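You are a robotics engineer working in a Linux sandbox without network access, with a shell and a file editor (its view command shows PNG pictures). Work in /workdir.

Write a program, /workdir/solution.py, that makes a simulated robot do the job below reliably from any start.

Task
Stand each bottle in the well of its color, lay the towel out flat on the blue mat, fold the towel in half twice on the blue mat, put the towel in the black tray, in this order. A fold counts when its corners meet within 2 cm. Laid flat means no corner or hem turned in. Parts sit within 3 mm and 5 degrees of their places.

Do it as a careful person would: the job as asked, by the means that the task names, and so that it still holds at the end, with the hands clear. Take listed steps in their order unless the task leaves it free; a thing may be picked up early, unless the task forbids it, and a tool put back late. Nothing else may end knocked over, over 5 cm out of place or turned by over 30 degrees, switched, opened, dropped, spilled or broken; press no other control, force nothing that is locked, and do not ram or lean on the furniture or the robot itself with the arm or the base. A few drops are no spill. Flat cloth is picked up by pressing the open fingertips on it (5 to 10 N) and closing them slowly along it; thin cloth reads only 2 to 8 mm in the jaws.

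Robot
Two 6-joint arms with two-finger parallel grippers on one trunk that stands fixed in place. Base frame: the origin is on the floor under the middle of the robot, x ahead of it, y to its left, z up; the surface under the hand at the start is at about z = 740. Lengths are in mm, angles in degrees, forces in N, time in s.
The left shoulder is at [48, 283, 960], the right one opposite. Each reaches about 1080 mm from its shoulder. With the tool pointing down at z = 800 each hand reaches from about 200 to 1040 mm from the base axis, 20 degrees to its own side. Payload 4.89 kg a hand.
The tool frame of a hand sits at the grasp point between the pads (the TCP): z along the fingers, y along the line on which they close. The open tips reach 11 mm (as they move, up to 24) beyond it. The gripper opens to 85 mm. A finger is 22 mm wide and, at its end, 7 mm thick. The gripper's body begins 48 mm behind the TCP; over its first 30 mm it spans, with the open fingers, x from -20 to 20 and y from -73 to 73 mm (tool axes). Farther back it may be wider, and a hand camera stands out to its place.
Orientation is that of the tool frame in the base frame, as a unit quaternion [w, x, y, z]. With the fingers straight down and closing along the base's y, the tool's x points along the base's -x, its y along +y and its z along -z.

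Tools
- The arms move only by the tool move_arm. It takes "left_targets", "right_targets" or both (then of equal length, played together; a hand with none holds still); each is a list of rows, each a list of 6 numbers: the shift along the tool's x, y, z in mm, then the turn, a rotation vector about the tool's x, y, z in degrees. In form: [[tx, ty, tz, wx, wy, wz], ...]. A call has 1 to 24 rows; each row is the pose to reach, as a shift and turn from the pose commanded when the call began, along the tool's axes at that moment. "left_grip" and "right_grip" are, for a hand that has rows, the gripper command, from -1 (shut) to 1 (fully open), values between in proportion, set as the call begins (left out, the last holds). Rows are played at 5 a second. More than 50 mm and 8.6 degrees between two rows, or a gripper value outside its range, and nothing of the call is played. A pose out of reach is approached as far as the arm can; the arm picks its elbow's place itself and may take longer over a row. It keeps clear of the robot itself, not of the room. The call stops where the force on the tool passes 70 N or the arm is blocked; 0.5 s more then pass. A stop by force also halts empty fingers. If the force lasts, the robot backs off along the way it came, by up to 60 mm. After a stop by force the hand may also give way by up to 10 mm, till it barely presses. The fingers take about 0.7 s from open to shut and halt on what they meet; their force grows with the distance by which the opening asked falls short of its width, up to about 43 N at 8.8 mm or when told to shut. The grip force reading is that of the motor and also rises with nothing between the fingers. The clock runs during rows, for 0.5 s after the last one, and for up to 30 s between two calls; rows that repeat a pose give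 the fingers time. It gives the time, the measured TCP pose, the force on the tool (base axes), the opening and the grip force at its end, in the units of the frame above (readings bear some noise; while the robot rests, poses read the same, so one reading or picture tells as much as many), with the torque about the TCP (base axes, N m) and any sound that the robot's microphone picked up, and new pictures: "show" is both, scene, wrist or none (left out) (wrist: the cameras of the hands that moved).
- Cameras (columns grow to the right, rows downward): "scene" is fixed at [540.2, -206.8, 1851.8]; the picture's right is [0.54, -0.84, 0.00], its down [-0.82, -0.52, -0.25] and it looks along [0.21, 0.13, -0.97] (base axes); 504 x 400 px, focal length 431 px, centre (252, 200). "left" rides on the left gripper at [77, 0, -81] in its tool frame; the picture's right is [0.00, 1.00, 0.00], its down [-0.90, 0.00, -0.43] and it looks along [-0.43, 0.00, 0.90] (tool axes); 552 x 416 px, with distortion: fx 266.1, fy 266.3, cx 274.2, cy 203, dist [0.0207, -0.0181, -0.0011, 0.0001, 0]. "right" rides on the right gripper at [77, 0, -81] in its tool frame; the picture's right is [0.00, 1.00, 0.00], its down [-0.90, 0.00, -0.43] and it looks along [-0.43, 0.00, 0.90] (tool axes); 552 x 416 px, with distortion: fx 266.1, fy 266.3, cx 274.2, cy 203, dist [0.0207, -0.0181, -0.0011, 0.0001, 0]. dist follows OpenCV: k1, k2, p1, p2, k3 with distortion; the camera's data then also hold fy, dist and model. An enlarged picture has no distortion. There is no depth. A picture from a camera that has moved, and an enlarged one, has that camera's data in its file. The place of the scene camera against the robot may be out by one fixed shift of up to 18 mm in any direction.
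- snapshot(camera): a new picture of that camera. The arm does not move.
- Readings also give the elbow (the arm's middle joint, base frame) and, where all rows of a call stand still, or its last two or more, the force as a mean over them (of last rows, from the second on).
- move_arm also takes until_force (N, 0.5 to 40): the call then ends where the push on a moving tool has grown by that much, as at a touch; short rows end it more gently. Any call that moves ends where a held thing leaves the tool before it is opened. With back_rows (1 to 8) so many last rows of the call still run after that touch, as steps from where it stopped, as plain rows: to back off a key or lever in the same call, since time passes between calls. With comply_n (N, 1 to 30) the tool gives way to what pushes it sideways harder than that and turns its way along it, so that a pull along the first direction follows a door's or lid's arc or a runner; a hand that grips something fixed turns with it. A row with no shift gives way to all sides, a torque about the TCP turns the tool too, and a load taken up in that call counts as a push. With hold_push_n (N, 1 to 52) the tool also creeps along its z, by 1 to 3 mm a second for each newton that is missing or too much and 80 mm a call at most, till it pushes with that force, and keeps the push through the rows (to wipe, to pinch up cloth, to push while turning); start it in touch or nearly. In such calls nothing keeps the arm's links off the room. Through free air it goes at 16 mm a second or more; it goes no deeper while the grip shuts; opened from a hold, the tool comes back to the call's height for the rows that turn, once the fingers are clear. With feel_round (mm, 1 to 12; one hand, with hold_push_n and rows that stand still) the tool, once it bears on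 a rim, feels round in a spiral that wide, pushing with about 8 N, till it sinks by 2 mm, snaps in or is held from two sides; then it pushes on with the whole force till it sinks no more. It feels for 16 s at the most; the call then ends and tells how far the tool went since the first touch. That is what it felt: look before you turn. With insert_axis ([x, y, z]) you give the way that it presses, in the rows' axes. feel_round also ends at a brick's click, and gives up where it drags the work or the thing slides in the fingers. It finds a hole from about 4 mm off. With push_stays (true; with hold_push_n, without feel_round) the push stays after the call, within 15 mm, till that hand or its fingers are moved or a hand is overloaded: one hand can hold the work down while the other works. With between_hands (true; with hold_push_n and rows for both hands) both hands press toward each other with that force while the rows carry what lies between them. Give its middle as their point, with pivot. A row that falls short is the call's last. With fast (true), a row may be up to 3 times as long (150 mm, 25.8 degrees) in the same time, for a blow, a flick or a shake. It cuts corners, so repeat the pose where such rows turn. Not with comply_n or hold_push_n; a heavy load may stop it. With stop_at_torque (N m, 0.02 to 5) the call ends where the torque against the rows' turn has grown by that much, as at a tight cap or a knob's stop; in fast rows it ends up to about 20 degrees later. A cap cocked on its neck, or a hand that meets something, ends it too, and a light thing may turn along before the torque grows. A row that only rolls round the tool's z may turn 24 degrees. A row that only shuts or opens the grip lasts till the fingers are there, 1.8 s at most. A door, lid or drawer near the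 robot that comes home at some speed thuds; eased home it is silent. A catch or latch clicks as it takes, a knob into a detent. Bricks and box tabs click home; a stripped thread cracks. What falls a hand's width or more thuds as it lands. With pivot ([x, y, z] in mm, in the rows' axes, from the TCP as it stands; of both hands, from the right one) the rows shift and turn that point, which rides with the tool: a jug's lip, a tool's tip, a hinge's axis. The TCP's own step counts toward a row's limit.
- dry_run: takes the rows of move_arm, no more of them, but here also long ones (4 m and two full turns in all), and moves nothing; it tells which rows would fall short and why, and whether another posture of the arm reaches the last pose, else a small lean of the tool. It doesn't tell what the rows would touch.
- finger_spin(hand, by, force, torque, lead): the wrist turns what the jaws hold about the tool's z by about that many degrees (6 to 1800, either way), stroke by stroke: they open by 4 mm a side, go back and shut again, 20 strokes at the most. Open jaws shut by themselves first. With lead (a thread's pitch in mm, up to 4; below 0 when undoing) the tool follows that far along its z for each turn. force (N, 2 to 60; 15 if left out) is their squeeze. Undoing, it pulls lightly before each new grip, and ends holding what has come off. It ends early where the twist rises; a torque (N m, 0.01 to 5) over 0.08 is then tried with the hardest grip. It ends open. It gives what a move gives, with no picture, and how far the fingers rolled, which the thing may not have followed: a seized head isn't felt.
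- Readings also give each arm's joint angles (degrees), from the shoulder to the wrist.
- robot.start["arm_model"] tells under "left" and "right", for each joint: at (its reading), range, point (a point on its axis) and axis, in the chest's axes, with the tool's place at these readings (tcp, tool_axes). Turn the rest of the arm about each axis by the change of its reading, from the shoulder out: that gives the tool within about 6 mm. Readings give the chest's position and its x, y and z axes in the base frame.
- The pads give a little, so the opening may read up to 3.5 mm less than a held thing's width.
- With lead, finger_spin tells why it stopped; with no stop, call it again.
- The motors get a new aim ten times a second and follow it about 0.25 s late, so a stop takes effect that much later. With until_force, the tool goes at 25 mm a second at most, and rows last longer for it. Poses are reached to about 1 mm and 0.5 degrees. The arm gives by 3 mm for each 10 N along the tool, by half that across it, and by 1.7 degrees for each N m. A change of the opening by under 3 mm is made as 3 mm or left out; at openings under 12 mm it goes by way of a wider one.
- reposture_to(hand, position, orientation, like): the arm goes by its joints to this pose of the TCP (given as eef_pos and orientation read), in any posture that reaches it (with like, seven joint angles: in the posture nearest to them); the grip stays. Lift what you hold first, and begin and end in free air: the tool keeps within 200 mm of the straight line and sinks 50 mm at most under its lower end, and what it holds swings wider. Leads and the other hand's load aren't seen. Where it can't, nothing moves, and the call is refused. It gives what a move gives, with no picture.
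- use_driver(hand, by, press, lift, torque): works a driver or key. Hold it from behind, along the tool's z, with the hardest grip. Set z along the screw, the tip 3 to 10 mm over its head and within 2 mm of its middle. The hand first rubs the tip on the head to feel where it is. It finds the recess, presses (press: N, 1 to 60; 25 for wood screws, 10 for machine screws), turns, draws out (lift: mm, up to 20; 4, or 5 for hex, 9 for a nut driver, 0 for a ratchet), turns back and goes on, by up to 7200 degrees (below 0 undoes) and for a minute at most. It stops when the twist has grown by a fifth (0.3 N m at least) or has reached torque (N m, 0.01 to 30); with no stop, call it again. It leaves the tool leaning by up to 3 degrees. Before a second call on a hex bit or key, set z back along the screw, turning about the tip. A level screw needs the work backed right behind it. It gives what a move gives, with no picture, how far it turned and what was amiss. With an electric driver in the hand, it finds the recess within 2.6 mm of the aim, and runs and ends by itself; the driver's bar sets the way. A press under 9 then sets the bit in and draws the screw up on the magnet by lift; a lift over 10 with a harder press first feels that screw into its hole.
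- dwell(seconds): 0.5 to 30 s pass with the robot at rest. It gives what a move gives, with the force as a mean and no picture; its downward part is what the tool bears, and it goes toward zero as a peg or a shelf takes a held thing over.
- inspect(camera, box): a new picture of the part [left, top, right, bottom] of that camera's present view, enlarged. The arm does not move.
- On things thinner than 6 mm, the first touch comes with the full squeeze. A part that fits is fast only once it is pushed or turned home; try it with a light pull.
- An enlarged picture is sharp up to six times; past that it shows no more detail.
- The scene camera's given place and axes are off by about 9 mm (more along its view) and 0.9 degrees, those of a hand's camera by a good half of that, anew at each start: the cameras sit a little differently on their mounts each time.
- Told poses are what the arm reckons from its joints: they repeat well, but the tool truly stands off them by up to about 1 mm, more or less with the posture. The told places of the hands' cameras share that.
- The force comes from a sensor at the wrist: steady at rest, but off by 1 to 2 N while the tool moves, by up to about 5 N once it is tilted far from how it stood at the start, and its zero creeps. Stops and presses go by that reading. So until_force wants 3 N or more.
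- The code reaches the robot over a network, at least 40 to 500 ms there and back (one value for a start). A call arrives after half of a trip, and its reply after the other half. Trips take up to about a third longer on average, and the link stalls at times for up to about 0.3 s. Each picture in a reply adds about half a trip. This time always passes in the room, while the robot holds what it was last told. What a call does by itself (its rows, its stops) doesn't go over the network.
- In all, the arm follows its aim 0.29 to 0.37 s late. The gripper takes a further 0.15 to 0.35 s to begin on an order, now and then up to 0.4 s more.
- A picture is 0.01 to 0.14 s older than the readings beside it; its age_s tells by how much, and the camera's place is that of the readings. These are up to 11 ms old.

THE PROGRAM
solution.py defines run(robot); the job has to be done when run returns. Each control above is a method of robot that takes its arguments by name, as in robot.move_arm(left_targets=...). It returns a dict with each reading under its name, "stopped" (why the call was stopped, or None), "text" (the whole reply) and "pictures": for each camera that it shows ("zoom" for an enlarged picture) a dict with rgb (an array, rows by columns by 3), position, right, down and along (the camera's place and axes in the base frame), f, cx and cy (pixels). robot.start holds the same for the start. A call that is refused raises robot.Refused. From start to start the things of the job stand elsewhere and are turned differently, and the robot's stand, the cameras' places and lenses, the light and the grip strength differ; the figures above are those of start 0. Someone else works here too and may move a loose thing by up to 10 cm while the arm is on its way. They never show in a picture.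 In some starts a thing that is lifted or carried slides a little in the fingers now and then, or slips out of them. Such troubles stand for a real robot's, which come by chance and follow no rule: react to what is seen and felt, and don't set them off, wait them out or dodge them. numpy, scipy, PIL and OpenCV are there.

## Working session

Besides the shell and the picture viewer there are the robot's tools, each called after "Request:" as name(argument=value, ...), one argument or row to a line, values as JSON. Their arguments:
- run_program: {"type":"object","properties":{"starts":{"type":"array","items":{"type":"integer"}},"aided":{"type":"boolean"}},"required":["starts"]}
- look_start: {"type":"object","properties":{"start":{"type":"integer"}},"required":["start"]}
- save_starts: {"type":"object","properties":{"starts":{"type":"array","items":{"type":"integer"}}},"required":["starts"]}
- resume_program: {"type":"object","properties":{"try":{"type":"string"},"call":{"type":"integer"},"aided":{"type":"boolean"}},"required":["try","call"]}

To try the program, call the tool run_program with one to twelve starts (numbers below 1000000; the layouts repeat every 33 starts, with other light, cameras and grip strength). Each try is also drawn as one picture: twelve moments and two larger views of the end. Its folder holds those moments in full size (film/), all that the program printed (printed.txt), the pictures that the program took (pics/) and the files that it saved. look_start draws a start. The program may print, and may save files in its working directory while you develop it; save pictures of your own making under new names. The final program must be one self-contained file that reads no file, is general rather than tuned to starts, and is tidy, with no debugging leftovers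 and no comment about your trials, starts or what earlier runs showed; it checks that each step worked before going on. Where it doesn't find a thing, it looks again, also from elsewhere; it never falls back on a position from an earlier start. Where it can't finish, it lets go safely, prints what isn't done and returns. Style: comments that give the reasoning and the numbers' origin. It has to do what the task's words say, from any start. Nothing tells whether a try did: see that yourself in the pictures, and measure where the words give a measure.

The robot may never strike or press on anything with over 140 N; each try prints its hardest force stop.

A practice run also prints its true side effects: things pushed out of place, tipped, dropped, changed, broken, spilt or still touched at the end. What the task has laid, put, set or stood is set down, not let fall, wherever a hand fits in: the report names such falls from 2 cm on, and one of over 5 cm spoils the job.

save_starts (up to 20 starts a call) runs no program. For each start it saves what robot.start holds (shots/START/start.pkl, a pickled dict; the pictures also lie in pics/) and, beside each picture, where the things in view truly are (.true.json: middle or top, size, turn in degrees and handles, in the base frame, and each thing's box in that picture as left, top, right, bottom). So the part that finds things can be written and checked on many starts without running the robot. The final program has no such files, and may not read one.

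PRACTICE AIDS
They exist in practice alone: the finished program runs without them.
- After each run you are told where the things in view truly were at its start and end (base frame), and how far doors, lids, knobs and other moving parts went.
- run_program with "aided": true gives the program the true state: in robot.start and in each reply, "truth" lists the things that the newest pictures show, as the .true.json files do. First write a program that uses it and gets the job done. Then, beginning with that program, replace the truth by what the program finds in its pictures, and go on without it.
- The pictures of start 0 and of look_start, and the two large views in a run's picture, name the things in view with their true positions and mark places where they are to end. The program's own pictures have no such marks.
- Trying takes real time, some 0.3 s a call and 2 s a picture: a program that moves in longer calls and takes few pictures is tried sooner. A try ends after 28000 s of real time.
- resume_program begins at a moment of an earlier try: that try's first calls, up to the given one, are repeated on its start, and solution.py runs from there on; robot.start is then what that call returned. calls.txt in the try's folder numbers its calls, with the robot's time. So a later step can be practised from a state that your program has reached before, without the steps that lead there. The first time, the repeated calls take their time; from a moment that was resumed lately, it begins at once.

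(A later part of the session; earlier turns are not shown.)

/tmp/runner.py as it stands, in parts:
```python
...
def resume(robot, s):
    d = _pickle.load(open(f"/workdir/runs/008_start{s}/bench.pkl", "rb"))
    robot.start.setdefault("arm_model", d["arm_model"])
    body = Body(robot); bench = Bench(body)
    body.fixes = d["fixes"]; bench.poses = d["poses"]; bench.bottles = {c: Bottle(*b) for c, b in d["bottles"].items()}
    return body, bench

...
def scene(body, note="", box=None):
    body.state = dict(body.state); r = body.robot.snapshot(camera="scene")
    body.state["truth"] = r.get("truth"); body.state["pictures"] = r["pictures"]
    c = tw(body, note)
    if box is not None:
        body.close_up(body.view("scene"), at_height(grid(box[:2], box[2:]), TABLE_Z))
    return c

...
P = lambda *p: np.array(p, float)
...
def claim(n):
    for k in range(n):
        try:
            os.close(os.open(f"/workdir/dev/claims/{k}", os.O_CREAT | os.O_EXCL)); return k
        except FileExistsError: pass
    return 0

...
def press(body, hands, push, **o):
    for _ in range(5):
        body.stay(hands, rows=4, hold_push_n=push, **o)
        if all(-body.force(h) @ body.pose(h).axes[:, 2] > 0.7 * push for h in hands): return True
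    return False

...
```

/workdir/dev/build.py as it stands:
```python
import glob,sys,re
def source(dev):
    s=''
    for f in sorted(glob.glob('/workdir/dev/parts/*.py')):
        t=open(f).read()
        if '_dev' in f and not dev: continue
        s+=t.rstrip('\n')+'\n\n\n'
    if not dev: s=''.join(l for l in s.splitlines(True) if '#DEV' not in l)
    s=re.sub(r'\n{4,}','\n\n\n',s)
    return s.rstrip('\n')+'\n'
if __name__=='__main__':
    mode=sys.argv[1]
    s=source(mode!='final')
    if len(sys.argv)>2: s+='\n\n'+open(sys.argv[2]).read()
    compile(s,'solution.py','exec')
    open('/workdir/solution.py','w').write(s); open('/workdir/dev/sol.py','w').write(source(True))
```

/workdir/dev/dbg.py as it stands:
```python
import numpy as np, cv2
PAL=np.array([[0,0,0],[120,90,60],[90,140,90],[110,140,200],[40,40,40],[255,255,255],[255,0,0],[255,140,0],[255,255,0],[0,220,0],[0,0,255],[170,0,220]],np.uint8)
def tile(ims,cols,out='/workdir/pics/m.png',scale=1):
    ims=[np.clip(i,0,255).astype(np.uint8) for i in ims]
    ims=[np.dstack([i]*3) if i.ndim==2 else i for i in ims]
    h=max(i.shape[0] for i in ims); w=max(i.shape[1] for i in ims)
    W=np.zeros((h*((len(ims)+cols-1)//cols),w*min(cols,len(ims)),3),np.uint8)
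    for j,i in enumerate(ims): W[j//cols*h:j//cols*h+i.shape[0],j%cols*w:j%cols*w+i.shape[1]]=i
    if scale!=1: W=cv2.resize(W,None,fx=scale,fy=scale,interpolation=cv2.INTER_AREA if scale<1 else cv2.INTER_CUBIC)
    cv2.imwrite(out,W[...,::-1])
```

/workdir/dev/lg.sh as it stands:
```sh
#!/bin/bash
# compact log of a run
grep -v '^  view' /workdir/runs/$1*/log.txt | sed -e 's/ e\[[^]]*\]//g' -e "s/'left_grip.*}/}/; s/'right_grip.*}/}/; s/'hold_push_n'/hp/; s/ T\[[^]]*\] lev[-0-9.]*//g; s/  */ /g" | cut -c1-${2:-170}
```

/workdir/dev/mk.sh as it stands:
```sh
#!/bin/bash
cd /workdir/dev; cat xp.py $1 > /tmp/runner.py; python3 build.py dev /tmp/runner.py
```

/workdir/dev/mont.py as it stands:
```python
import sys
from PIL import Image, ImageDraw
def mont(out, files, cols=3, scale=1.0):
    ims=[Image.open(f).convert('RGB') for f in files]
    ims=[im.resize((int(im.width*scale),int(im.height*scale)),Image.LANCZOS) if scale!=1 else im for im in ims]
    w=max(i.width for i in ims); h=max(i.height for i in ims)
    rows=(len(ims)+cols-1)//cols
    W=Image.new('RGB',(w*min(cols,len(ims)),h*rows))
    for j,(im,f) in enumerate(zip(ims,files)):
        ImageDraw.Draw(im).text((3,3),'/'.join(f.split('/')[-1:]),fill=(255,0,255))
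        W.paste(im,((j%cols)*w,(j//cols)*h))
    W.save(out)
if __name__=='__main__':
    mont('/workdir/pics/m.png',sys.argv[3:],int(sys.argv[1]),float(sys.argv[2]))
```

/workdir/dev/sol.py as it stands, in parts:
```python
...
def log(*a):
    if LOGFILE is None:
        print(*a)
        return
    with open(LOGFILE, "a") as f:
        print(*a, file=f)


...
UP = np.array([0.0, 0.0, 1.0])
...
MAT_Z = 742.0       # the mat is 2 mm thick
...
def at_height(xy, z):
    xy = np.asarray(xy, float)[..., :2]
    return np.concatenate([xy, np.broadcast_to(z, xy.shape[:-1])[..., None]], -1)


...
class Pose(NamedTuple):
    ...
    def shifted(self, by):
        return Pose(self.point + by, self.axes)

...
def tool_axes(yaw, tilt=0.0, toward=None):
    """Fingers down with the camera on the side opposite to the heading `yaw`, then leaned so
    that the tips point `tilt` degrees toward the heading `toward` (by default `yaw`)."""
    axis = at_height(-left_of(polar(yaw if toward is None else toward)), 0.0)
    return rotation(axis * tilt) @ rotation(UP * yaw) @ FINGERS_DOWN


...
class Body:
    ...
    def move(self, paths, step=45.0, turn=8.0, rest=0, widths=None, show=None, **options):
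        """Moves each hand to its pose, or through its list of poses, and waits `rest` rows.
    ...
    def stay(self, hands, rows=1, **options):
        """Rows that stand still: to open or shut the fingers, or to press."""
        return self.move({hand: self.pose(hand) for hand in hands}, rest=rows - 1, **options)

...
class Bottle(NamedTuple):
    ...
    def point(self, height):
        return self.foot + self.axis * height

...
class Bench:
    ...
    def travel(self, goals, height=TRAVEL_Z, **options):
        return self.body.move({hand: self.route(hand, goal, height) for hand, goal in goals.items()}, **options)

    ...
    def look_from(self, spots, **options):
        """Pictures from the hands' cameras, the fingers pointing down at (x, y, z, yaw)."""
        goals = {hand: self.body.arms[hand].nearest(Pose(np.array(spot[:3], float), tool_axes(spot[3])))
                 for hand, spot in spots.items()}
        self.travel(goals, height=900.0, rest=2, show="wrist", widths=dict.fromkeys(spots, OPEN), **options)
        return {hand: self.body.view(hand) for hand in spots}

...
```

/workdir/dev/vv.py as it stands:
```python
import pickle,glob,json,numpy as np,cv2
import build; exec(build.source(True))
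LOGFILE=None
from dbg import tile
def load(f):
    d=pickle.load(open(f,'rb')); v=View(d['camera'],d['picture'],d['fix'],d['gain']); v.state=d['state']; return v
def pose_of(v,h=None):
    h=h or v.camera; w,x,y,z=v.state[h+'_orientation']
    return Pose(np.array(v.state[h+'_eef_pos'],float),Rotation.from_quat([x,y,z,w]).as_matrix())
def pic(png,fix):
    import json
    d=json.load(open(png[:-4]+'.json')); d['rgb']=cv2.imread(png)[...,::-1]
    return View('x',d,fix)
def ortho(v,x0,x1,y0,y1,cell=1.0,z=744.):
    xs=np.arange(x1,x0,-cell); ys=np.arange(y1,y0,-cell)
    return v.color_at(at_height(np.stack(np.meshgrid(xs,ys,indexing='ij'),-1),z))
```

View /workdir/pics/m.png

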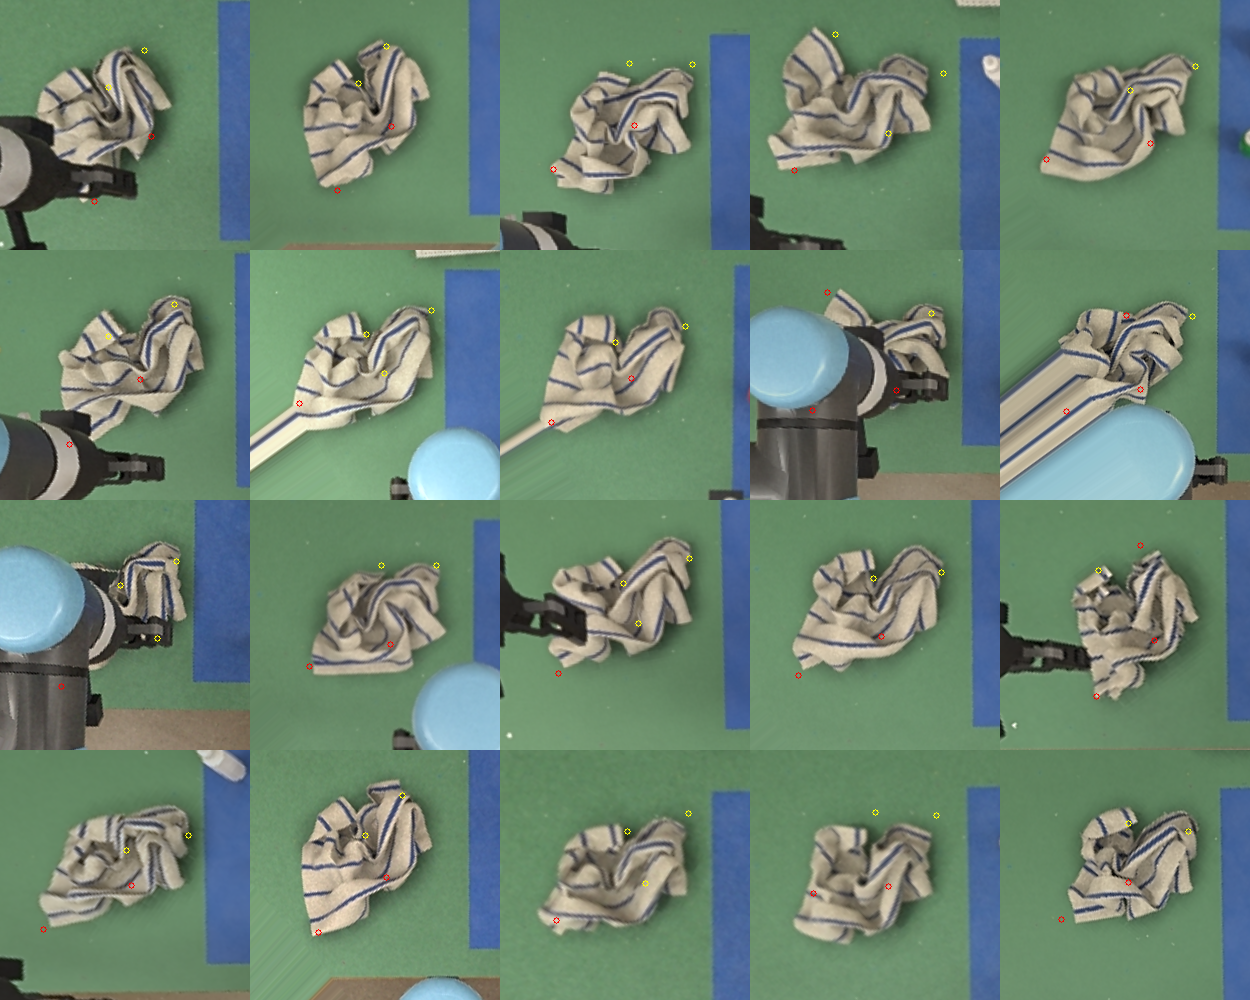

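```bash
cd /workdir/runs; for r in 029 030 031 032 033 034; do echo == $r; ../dev/lg.sh $r 200 | grep -v '^ \[' | grep -v ledge| head -24; done; cat 014_start0/solution.py | sed -n '/^def run/,$p'
```

```text
== 029
variant 0
TRUTH begin [[650, -39, 745], [947, -42, 747], [949, -41, 746], [653, -38, 744]] 0.51 754.0
crease -9.75
hem 0.75
strip [0.0, 0.0]
hem 0.25
strip [10.0, 11.0]
TRUTH slid [[652, -39, 745], [943, -41, 747], [949, -41, 746], [653, -38, 743]] 0.52 754.0
left [ 0.5 -0.4 0.4]
right [0.9 0. 0.7]
TRUTH pinched [[673, -43, 746], [922, -42, 746], [932, -42, 745], [674, -43, 744]] 0.43 769.0
TRUTH lifted [[778, -37, 778], [823, -24, 784], [823, -27, 778], [786, -40, 775]] 0.12 925.0
TRUTH released [[771, -39, 744], [801, -25, 743], [786, -22, 743], [772, -40, 743]] 0.27 777.0
== 030
variant 1
TRUTH begin [[650, -39, 745], [947, -42, 747], [949, -41, 746], [653, -38, 744]] 0.51 754.0
crease -10.25
hem 0.5
strip [3.25, 3.25]
hem 0.25
strip [7.0, 8.5]
TRUTH slid [[651, -39, 745], [945, -42, 747], [949, -41, 746], [653, -38, 744]] 0.52 750.0
left [ 0.5 -0.3 0.7]
right [ 0.2 -0.2 2.1]
TRUTH pinched [[678, -44, 746], [912, -41, 744], [933, -40, 745], [679, -46, 745]] 0.42 791.0
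TRUTH lifted [[784, -39, 785], [820, -28, 792], [819, -32, 773], [787, -35, 776]] 0.11 930.0
TRUTH released [[772, -34, 744], [816, -26, 743], [786, -22, 743], [771, -28, 743]] 0.26 785.0
== 031
variant 2
TRUTH begin [[650, -39, 745], [947, -42, 747], [949, -41, 746], [653, -38, 744]] 0.51 754.0
crease -10.75
hem 1.0
strip [3.25, 0.0]
hem -0.75
strip [15.0, 13.5]
TRUTH slid [[653, -39, 745], [942, -41, 746], [948, -41, 746], [653, -38, 743]] 0.52 756.0
left [0.5 0.2 0.7]
right [ 0.9 -1.1 1.8]
TRUTH pinched [[677, -44, 744], [914, -36, 745], [913, -49, 746], [681, -47, 744]] 0.39 790.0
TRUTH lifted [[773, -31, 789], [818, -34, 797], [817, -46, 790], [788, -35, 783]] 0.11 935.0
TRUTH released [[786, -43, 744], [817, -31, 744], [798, -45, 743], [785, -38, 743]] 0.25 777.0
== 032
variant 0
TRUTH begin [[650, -39, 745], [947, -42, 747], [949, -41, 746], [653, -38, 744]] 0.51 754.0
crease -10.0
hem 0.75
strip [0.0, 0.0]
hem 0.0
strip [11.0, 12.5]
TRUTH slid [[652, -39, 745], [943, -41, 747], [949, -41, 746], [653, -38, 743]] 0.52 754.0
left [0.1 0.1 0.2]
right [1.5 0.1 0.5]
TRUTH pinched [[672, -42, 745], [926, -40, 746], [932, -43, 744], [673, -43, 744]] 0.42 792.0
TRUTH lifted [[799, -32, 774], [824, -24, 780], [824, -29, 778], [801, -34, 773]] 0.11 923.0
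TRUTH down [[737, -37, 745], [751, -29, 743], [746, -25, 744], [739, -39, 744]] 0.24 792.0
TRUTH released [[740, -41, 745], [752, -29, 743], [747, -25, 744], [741, -41, 743]] 0.26 773.0
== 033
variant 1
TRUTH begin [[650, -39, 745], [947, -42, 747], [949, -41, 746], [653, -38, 744]] 0.51 754.0
crease -9.75
hem 0.75
strip [0.0, 0.0]
hem 0.25
strip [10.0, 11.25]
TRUTH slid [[652, -39, 745], [943, -41, 747], [949, -41, 746], [653, -38, 743]] 0.52 754.0
left [ 0.2 -0.2 0.3]
right [ 1. -0.1 0.7]
TRUTH pinched [[673, -42, 745], [925, -43, 746], [932, -44, 744], [674, -44, 745]] 0.44 774.0
TRUTH lifted [[789, -36, 777], [814, -38, 781], [808, -44, 773], [790, -39, 774]] 0.09 925.0
TRUTH down [[671, -36, 750], [693, -38, 744], [668, -45, 743], [666, -39, 749]] 0.24 789.0
TRUTH released [[672, -36, 750], [693, -38, 744], [669, -44, 743], [668, -39, 749]] 0.27 762.0
== 034
variant 0
TRUTH begin [[740, -41, 745], [752, -29, 743], [747, -25, 744], [741, -41, 743]] 0.26 773.0
crease 4.0
TRUTH turned [[842, 50, 751], [844, 67, 743], [848, 68, 744], [838, 61, 749]] 0.22 801.0
TRUTH at rim [[864, -183, 748], [871, -166, 743], [874, -167, 745], [863, -172, 748]] 0.21 815.0
TRUTH in [[820, -395, 756], [828, -375, 745], [832, -377, 747], [821, -381, 751]] 0.22 791.0
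TRUTH released [[819, -395, 756], [828, -375, 745], [832, -376, 747], [822, -380, 751]] 0.25 778.0
def run(robot):
    body, bench = resume(robot, 0)
    L, R = body.arms["left"], body.arms["right"]
    mx, my, _ = bench.poses["mat"]
    box = [600, 1020, my - 260, my + 300]
    c, mid = scene(body, "start")
    wipe(body, bench, {"left": (c[2][:2] + [-18, -18], [25, 22], 0), "right": (c[1][:2] + [-18, 18], [25, -22], 0)})
    bench.park(rest=2)
    c, mid = scene(body, "wiped", box)
    far, near = (c[1] + c[2])[:2] / 2, (c[0] + c[3])[:2] / 2
    d = unit(far - near); yaw = heading(d)
    xpinch(body, bench, {"left": (far - 14 * d, yaw, 25), "right": (near + 14 * d, yaw, 25)}, width=45, steps=(30, 15, 0))
    p = {k: body.pose(k) for k in HANDS}
    body.move({k: [p[k].shifted(P(0, 0, 100)), p[k].shifted(P(0, -90, 215))] for k in HANDS}, step=25, rest=3)
    scene(body, "lifted", box)
    body.move({k: [p[k].shifted(P(0, -75, 170)), p[k].shifted(P(0, 20, 70)), p[k].shifted(P(0, 100, 8))] for k in HANDS}, step=20, rest=2)
    scene(body, "down", box)
    body.stay(HANDS, widths=dict.fromkeys(HANDS, 25))
    body.move({k: body.pose(k).shifted(P(0, 25, 70)) for k in HANDS}, step=20, rest=1, show="wrist")
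    bench.park(rest=2)
    scene(body, "released", box)
```

```bash
cd /workdir/dev; python3 - <<'E'
from vv import *
ims=[]
for r,ns in (('010',None),('011',None),('012',None),('013',None),('014',None),('015',None),('032',None),('034',None)):
    for f in sorted(glob.glob(f'../runs/{r}_start0/v*.pkl')):
        v=load(f)
        print(f[-19:],v.camera,round(v.focal[0]),end=' | ')
    print()
E
```

```text
010_start0/v001.pkl scene 431 | 010_start0/v002.pkl scene 734 | 010_start0/v003.pkl right 266 | 010_start0/v004.pkl scene 431 | 010_start0/v005.pkl scene 734 | 010_start0/v006.pkl scene 431 | 010_start0/v007.pkl scene 734 | 010_start0/v008.pkl scene 431 | 010_start0/v009.pkl scene 734 | 010_start0/v010.pkl scene 431 | 010_start0/v011.pkl scene 734 | 
011_start0/v001.pkl scene 431 | 011_start0/v002.pkl scene 734 | 011_start0/v003.pkl scene 431 | 011_start0/v004.pkl scene 734 | 011_start0/v005.pkl scene 431 | 011_start0/v006.pkl scene 734 | 011_start0/v007.pkl scene 431 | 011_start0/v008.pkl scene 734 | 
012_start0/v001.pkl scene 431 | 012_start0/v002.pkl scene 734 | 012_start0/v003.pkl scene 431 | 012_start0/v004.pkl scene 734 | 012_start0/v005.pkl scene 431 | 012_start0/v006.pkl scene 734 | 012_start0/v007.pkl scene 431 | 012_start0/v008.pkl scene 734 | 
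013_start0/v001.pkl scene 431 | 013_start0/v002.pkl scene 734 | 013_start0/v003.pkl scene 431 | 013_start0/v004.pkl scene 734 | 013_start0/v005.pkl left 266 | 
014_start0/v001.pkl scene 431 | 014_start0/v002.pkl scene 734 | 014_start0/v003.pkl scene 431 | 014_start0/v004.pkl scene 734 | 014_start0/v005.pkl scene 431 | 014_start0/v006.pkl scene 734 | 014_start0/v007.pkl scene 431 | 014_start0/v008.pkl scene 734 | 
015_start0/v001.pkl scene 431 | 015_start0/v002.pkl scene 734 | 015_start0/v003.pkl scene 431 | 015_start0/v004.pkl scene 734 | 015_start0/v005.pkl scene 431 | 015_start0/v006.pkl scene 734 | 015_start0/v007.pkl left 266 | 
032_start0/v001.pkl left 266 | 032_start0/v002.pkl right 266 | 032_start0/v003.pkl right 266 | 032_start0/v004.pkl left 266 | 032_start0/v005.pkl right 266 | 032_start0/v006.pkl scene 431 | 032_start0/v007.pkl scene 948 | 032_start0/v008.pkl right 266 | 
034_start0/v001.pkl scene 431 | 034_start0/v002.pkl scene 1357 | 034_start0/v003.pkl scene 431 | 034_start0/v004.pkl scene 875 | 034_start0/v005.pkl right 266 | 
```

```bash
cd /workdir/dev; python3 - <<'E'
from vv import *
ims=[]
for f in ['010_start0/v002','010_start0/v003','011_start0/v008','012_start0/v008','013_start0/v004','014_start0/v002','015_start0/v006','032_start0/v008']:
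    v=load(f'../runs/{f}.pkl')
    ims.append(ortho(v,590,1030,-290,270,1.5))
tile(ims,4)
E
```

```text
(no output)
```

View /workdir/pics/m.png

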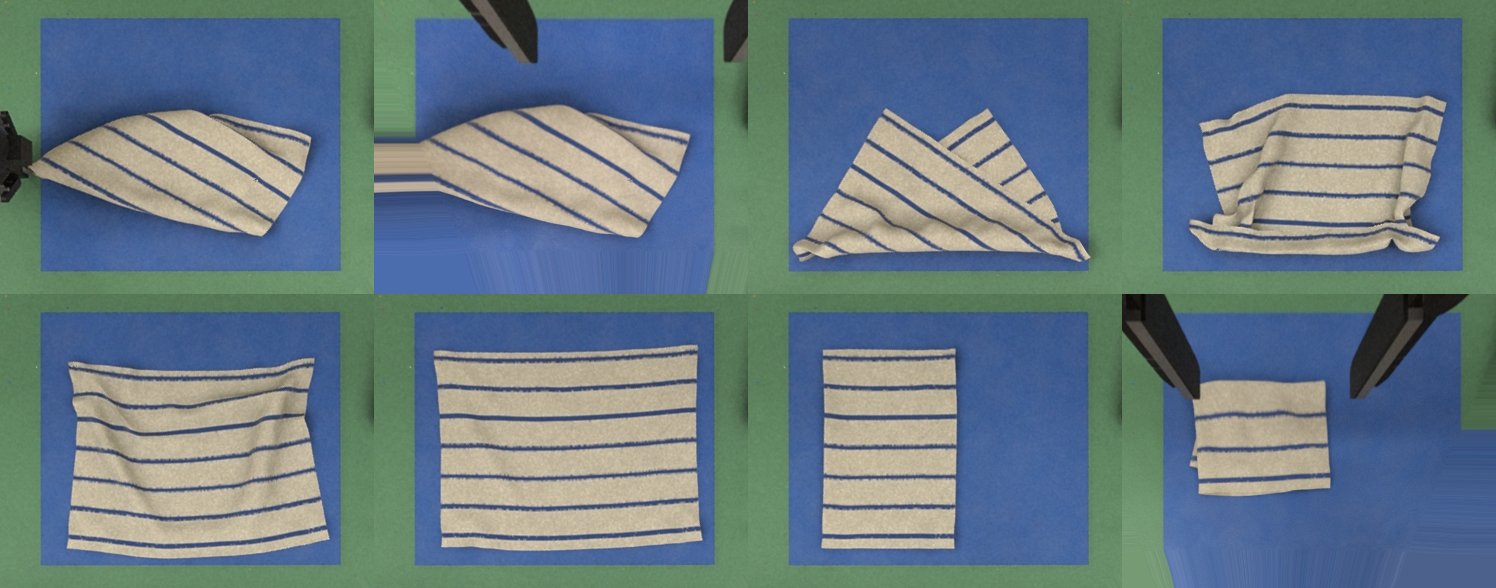

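```bash
cd /workdir/dev; cp r1.py r_tray_cross.py; cat > r1.py <<'E'
def run(robot):
    body, bench = resume(robot, 0)
    k = claim(4); log("variant", k)
    c, mid = scene(body, "begin")
    Y = P(0, 1); X = P(1, 0); h = "left"
    W, keep = [(46.0, 1.0), (46.0, 0.5)][k]
    crease = P(812, 163)
    def pose(xy, z, head):
        axes = tool_axes(head - 90)
        return Pose(at_height(xy, z) - axes[:, 2] * 25, axes)
    down = pose(crease + Y * (10 - W / 2), MAT_Z + 1, 90)
    bench.travel({h: down.shifted(UP * 40)}, height=860.0, widths={h: W}, show="wrist")
    body.move({h: down.shifted(UP * 6)}, step=20)
    press(body, [h], 6.0)
    w0 = W
    for w in np.linspace(W, 0, 6)[1:]:
        body.move({h: body.pose(h).shifted(at_height(-Y * keep * (w0 - max(w, 8)) / 2, 0.0))}, rest=1, hold_push_n=6.0, widths={h: w}, show="wrist" if w == 0 else None)
        w0 = max(w, 8)
    scene(body, "pinched", (700, 950, -80, 220))
    s = body.pose(h).point[:2]
    body.move({h: [pose(s + P(10, 20), MAT_Z + 12, 70), pose(s + P(70, 110), MAT_Z + 12, 60), pose(s + P(90, 180), MAT_Z + 12, 85), pose(s + P(90, 220), MAT_Z + 35, 90)]}, step=15, turn=6, show="wrist")
    scene(body, "curve", (700, 1000, 80, 420))
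    body.move({h: [pose(s + P(90, 300), MAT_Z + 35, 90), pose(s + P(90, 380), MAT_Z + 12, 90)]}, step=15, turn=6, show="wrist")
    scene(body, "end")
    body.stay([h], rows=2, widths={h: 30})
    body.move({h: body.pose(h).shifted(UP * 80)}, step=20)
    bench.look_from({h: (860, s[1] + 290, 930, 0)})
    scene(body, "released")
E
rm -f claims/*; ./mk.sh r1.py
```

```text
(no output)
```

Request:
resume_program(
  try="032_start0",
  call=178,
  aided=true,
)

```text
start 0: the program ran to its end; ended at 501 s after 21 calls; force stops 0; side effects: none; picture: runs/036_start0/film.png
truly, at the start (base frame, mm): color wheel caddy middle [679.0, -420.0, 758.0], turned 174.0 degrees; white squeeze bottle middle [763.0, 25.0, 798.0], turned 161.0 degrees; red squeeze bottle middle [891.0, -103.0, 798.0], turned -124.0 degrees; orange squeeze bottle middle [690.0, -121.0, 798.0], turned 110.0 degrees; yellow squeeze bottle middle [929.0, 96.0, 798.0], turned 71.0 degrees; green squeeze bottle middle [799.0, 85.0, 798.0], turned 108.0 degrees; blue squeeze bottle middle [785.0, -202.0, 798.0], turned -51.0 degrees; purple squeeze bottle middle [769.0, -78.0, 798.0], turned 33.0 degrees; towel middle [829.0, 377.0, 761.0], its own corners [[791.0, 335.0, 741.0], [929.0, 346.0, 754.0], [869.0, 404.0, 753.0], [686.0, 426.0, 741.0]], 27% lying open; blue mat top [815.0, -15.0, 742.0], turned -90.0 degrees; linen tray top [910.0, -429.0, 744.0], turned -101.0 degrees
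truly, at the end (base frame, mm): color wheel caddy middle [679.0, -420.0, 758.0], turned 174.0 degrees; white squeeze bottle middle [680.0, -420.0, 804.0], turned 161.0 degrees; red squeeze bottle middle [647.0, -464.0, 804.0], turned -64.0 degrees; orange squeeze bottle middle [624.0, -414.0, 804.0], turned 115.0 degrees; yellow squeeze bottle middle [657.0, -370.0, 804.0], turned -28.0 degrees; green squeeze bottle middle [712.0, -376.0, 804.0], turned 88.0 degrees; blue squeeze bottle middle [734.0, -425.0, 804.0], turned -52.0 degrees; purple squeeze bottle middle [702.0, -470.0, 804.0], turned -12.0 degrees; towel middle [900.0, 401.0, 748.0], its own corners [[807.0, 360.0, 743.0], [926.0, 258.0, 742.0], [913.0, 262.0, 743.0], [823.0, 328.0, 742.0]], 29% lying open; blue mat top [815.0, -15.0, 742.0], turned -90.0 degrees; linen tray top [910.0, -429.0, 744.0], turned -101.0 degrees; leaflet middle [1180.0, 8.0, 873.0], turned -82.0 degrees; green paint jar middle [1240.0, 499.0, 791.0], turned -68.0 degrees; yellow paint jar middle [1210.0, 610.0, 791.0], turned -89.0 degrees
```

```bash
cd /workdir/dev; ./lg.sh 036 150; python3 mont.py 4 0.7 $(ls ../runs/036_start0/pics/*.png | tail -16)
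```

```text
variant 0
TRUTH begin [[740, -41, 745], [752, -29, 743], [747, -25, 744], [741, -41, 743]] 0.26 773.0
 [463.9s/6] L[812.7 151.3 807.7] F[-0.1 1. -0.1] w46.1 {} 
 [465.5s/9] L[812.5 150.1 774.1] F[0.8 0.7 0. ] w46.1 
 [467.2s/14] L[812.8 149.8 766.4] F[-0.1 1.3 3.4] w46.1 {hp: 6.0} 
 [469.0s/19] L[812.9 149.7 766.1] F[-0.4 1. 4.8] w46.1 {hp: 6.0} 
 [470.4s/23] L[812.6 145.2 767. ] F[-0.5 0.6 7. ] w37.7 {hp: 6.0, } 
 [472.3s/29] L[812.9 142.1 768. ] F[-1.1 -2.3 9.4] w28.1 {hp: 6.0, } 
 [474.1s/38] L[813.3 141.6 768.4] F[-0.1 -1.9 9.2] w18.8 {hp: 6.0, } 
 [476.0s/46] L[813.4 142.2 768.7] F[ 0.4 -0.8 9.2] w8.7 {hp: 6.0, } 
 [482.0s/78] L[813.4 142.4 768.9] F[0.1 1.6 6.6] w2.0 {hp: 6.0, } 
TRUTH pinched [[732, -24, 745], [752, -28, 743], [746, -25, 744], [740, -39, 745]] 0.24 788.0
 [488.4s/118] L[902.9 362.2 799.7] F[-0.5 -0.1 -0.9] w1.2 
TRUTH curve [[777, 230, 743], [871, 104, 744], [859, 110, 745], [786, 195, 744]] 0.28 781.0
 [493.0s/139] L[903.6 522.4 778.7] F[-0.1 -0.2 -0.3] w1.2 
TRUTH end [[807, 361, 742], [926, 258, 742], [913, 262, 743], [822, 329, 742]] 0.29 772.0
 [495.7s/150] L[903.6 522.3 778.9] F[ 0. -0.3 0. ] w29.9 {} 
 [497.7s/154] L[903.9 522.3 859.3] F[ 0. 0.1 -0.7] w29.9 
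 [500.3s/157] L[860.5 432.7 929.8] F[-0.3 0.1 -0.2] w85.3 {} 
TRUTH released [[807, 360, 743], [926, 258, 742], [913, 262, 743], [823, 328, 742]] 0.29 771.0
```

View /workdir/pics/m.png

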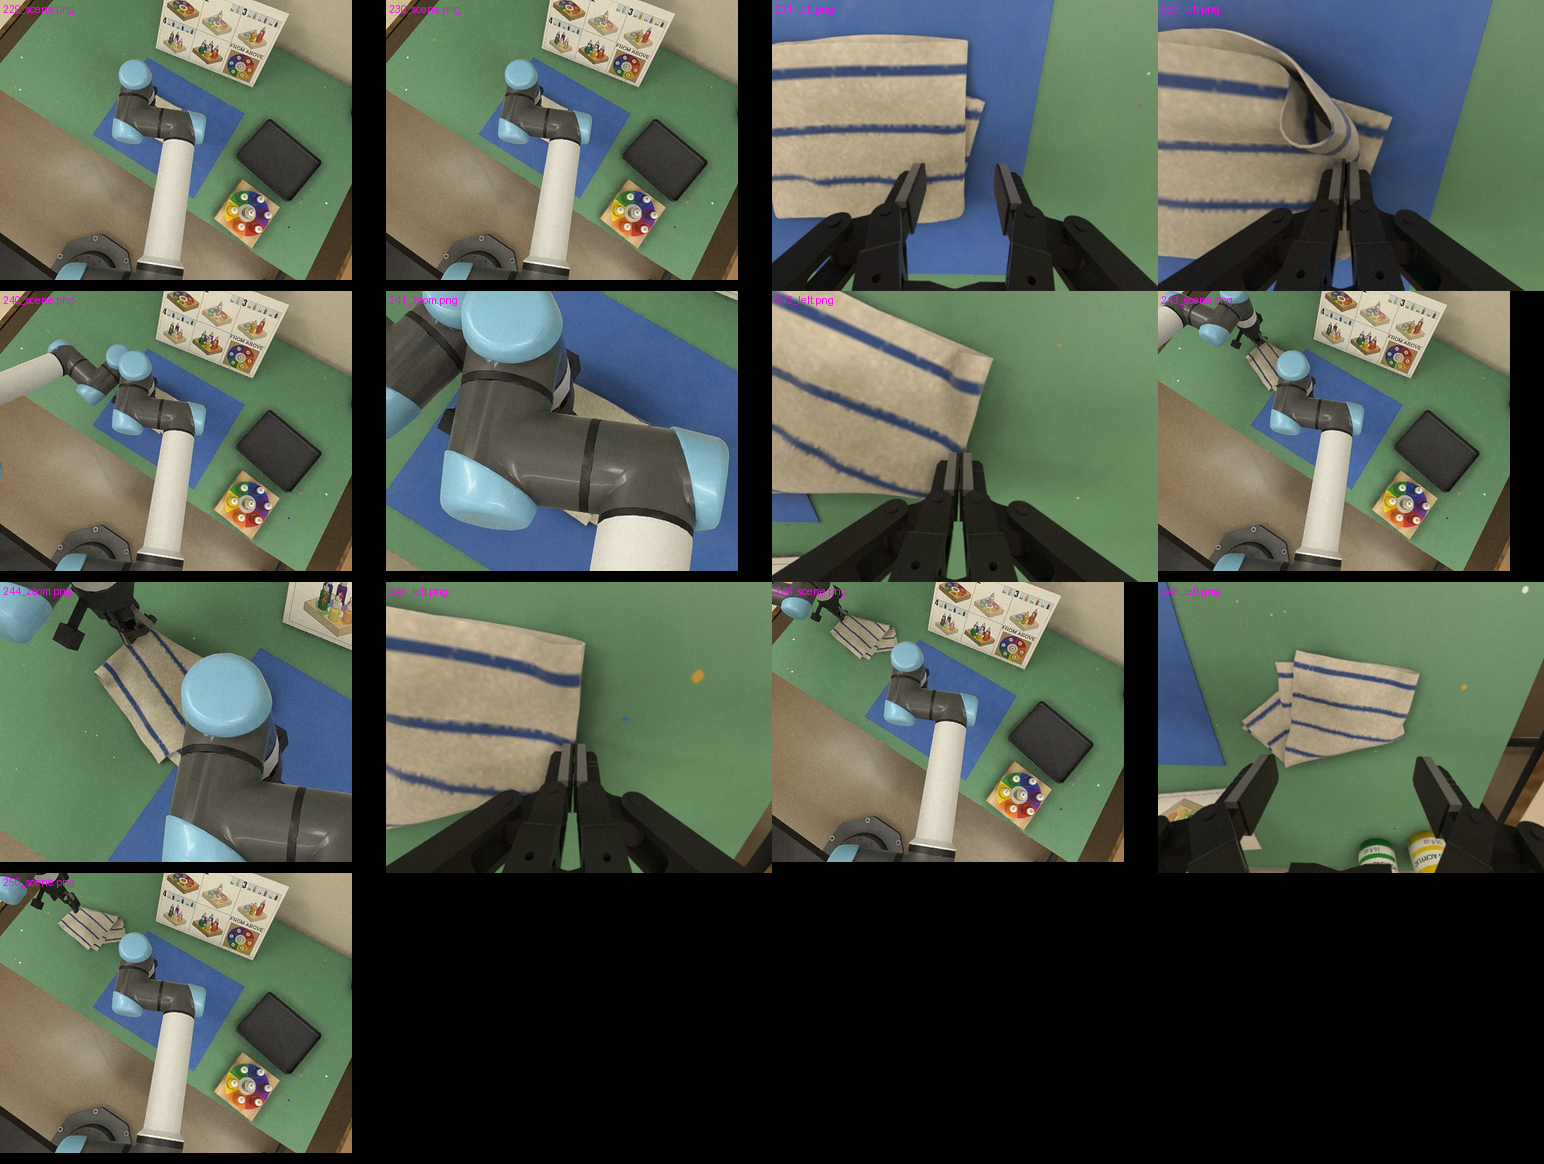

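```bash
cd /workdir/dev; ./lg.sh 035 150 | grep -v '^ \['; python3 - <<'E'
import json,numpy as np
for s in range(20):
    T={}
    for c in ('scene','left','right'):
        for x in json.load(open(f'../shots/{s}/pics/000_{c}.true.json'))['things']: T[x['name']]=x
    m=np.array(T['blue mat']['top']); t=np.array(T['linen tray']['top']); c=np.array(T['color wheel caddy']['centre'])
    print(s,m[:2],'tray',(t-m)[:2],T['linen tray']['yaw'],'caddy',(c-m)[:2],T['color wheel caddy']['yaw'],'caddy-tray',(c-t)[:2], 'reach',round(np.hypot(t[0]-60,t[1]+420)))
E
python3 mont.py 4 0.75 $(ls ../runs/034_start0/pics/*.png | tail -9 | grep -v scene) $(ls ../runs/035_start0/pics/*.png | tail -10| grep -v scene)
```

```text
variant 1
TRUTH begin [[740, -41, 745], [752, -29, 743], [747, -25, 744], [741, -41, 743]] 0.26 773.0
crease 4.0
TRUTH hanging [[871, -95, 829], [897, -115, 805], [893, -113, 808], [879, -96, 812]] 0.1 982.0
TRUTH at rim [[868, -182, 743], [898, -166, 743], [895, -165, 743], [878, -167, 748]] 0.19 813.0
TRUTH in [[823, -392, 755], [844, -370, 747], [843, -373, 748], [833, -375, 754]] 0.21 791.0
TRUTH released [[823, -391, 754], [844, -370, 746], [843, -372, 748], [833, -374, 753]] 0.23 791.0
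0 [815. -15.] tray [  95. -414.] -101.0 caddy [-136. -405.] 174.0 caddy-tray [-231.    9.] reach 850
1 [815. -15.] tray [ 129. -370.] -87.0 caddy [ -92. -353.] 89.0 caddy-tray [-221.   17.] reach 885
2 [815. -15.] tray [  88. -407.] -94.0 caddy [-125. -351.] 178.0 caddy-tray [-213.   56.] reach 843
3 [815. -15.] tray [ 141. -402.] -98.0 caddy [-105. -374.] -174.0 caddy-tray [-246.   28.] reach 896
4 [815. -15.] tray [ 139. -388.] -85.0 caddy [-122. -421.] 88.0 caddy-tray [-261.  -33.] reach 894
5 [815. -15.] tray [ 123. -380.] -94.0 caddy [-120. -393.] -2.0 caddy-tray [-243.  -13.] reach 878
6 [815. -15.] tray [ 112. -393.] -86.0 caddy [-125. -390.] 20.0 caddy-tray [-237.    3.] reach 867
7 [815.  35.] tray [ 113. -409.] -80.0 caddy [-117. -309.] 5.0 caddy-tray [-230.  100.] reach 869
8 [815.  35.] tray [ 129. -368.] -88.0 caddy [-124. -348.] 72.0 caddy-tray [-253.   20.] reach 888
9 [815. -15.] tray [ 117. -375.] -90.0 caddy [ -94. -376.] -92.0 caddy-tray [-211.   -1.] reach 873
10 [815. -15.] tray [ 129. -376.] -87.0 caddy [-118. -364.] -12.0 caddy-tray [-247.   12.] reach 884
11 [815. -15.] tray [ 110. -404.] -87.0 caddy [-113. -346.] 177.0 caddy-tray [-223.   58.] reach 865
12 [815. -15.] tray [ 110. -383.] -96.0 caddy [-122. -349.] 13.0 caddy-tray [-232.   34.] reach 865
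13 [815. -15.] tray [ 134. -382.] -96.0 caddy [-100. -349.] -87.0 caddy-tray [-234.   33.] reach 889
14 [815. -65.] tray [ 105. -369.] -87.0 caddy [-126. -409.] -166.0 caddy-tray [-231.  -40.] reach 860
15 [ 815. -115.] tray [ 114. -401.] -98.0 caddy [-126. -376.] -17.0 caddy-tray [-240.   25.] reach 874
16 [ 865. -115.] tray [  74. -413.] -90.0 caddy [-136. -327.] -90.0 caddy-tray [-210.   86.] reach 886
17 [815. -15.] tray [ 135. -382.] -89.0 caddy [-120. -377.] -23.0 caddy-tray [-255.    5.] reach 890
18 [815.  85.] tray [ 122. -379.] -97.0 caddy [-133. -353.] -85.0 caddy-tray [-255.   26.] reach 886
19 [815.  85.] tray [ 116. -395.] -89.0 caddy [-110. -392.] -74.0 caddy-tray [-226.    3.] reach 878
```

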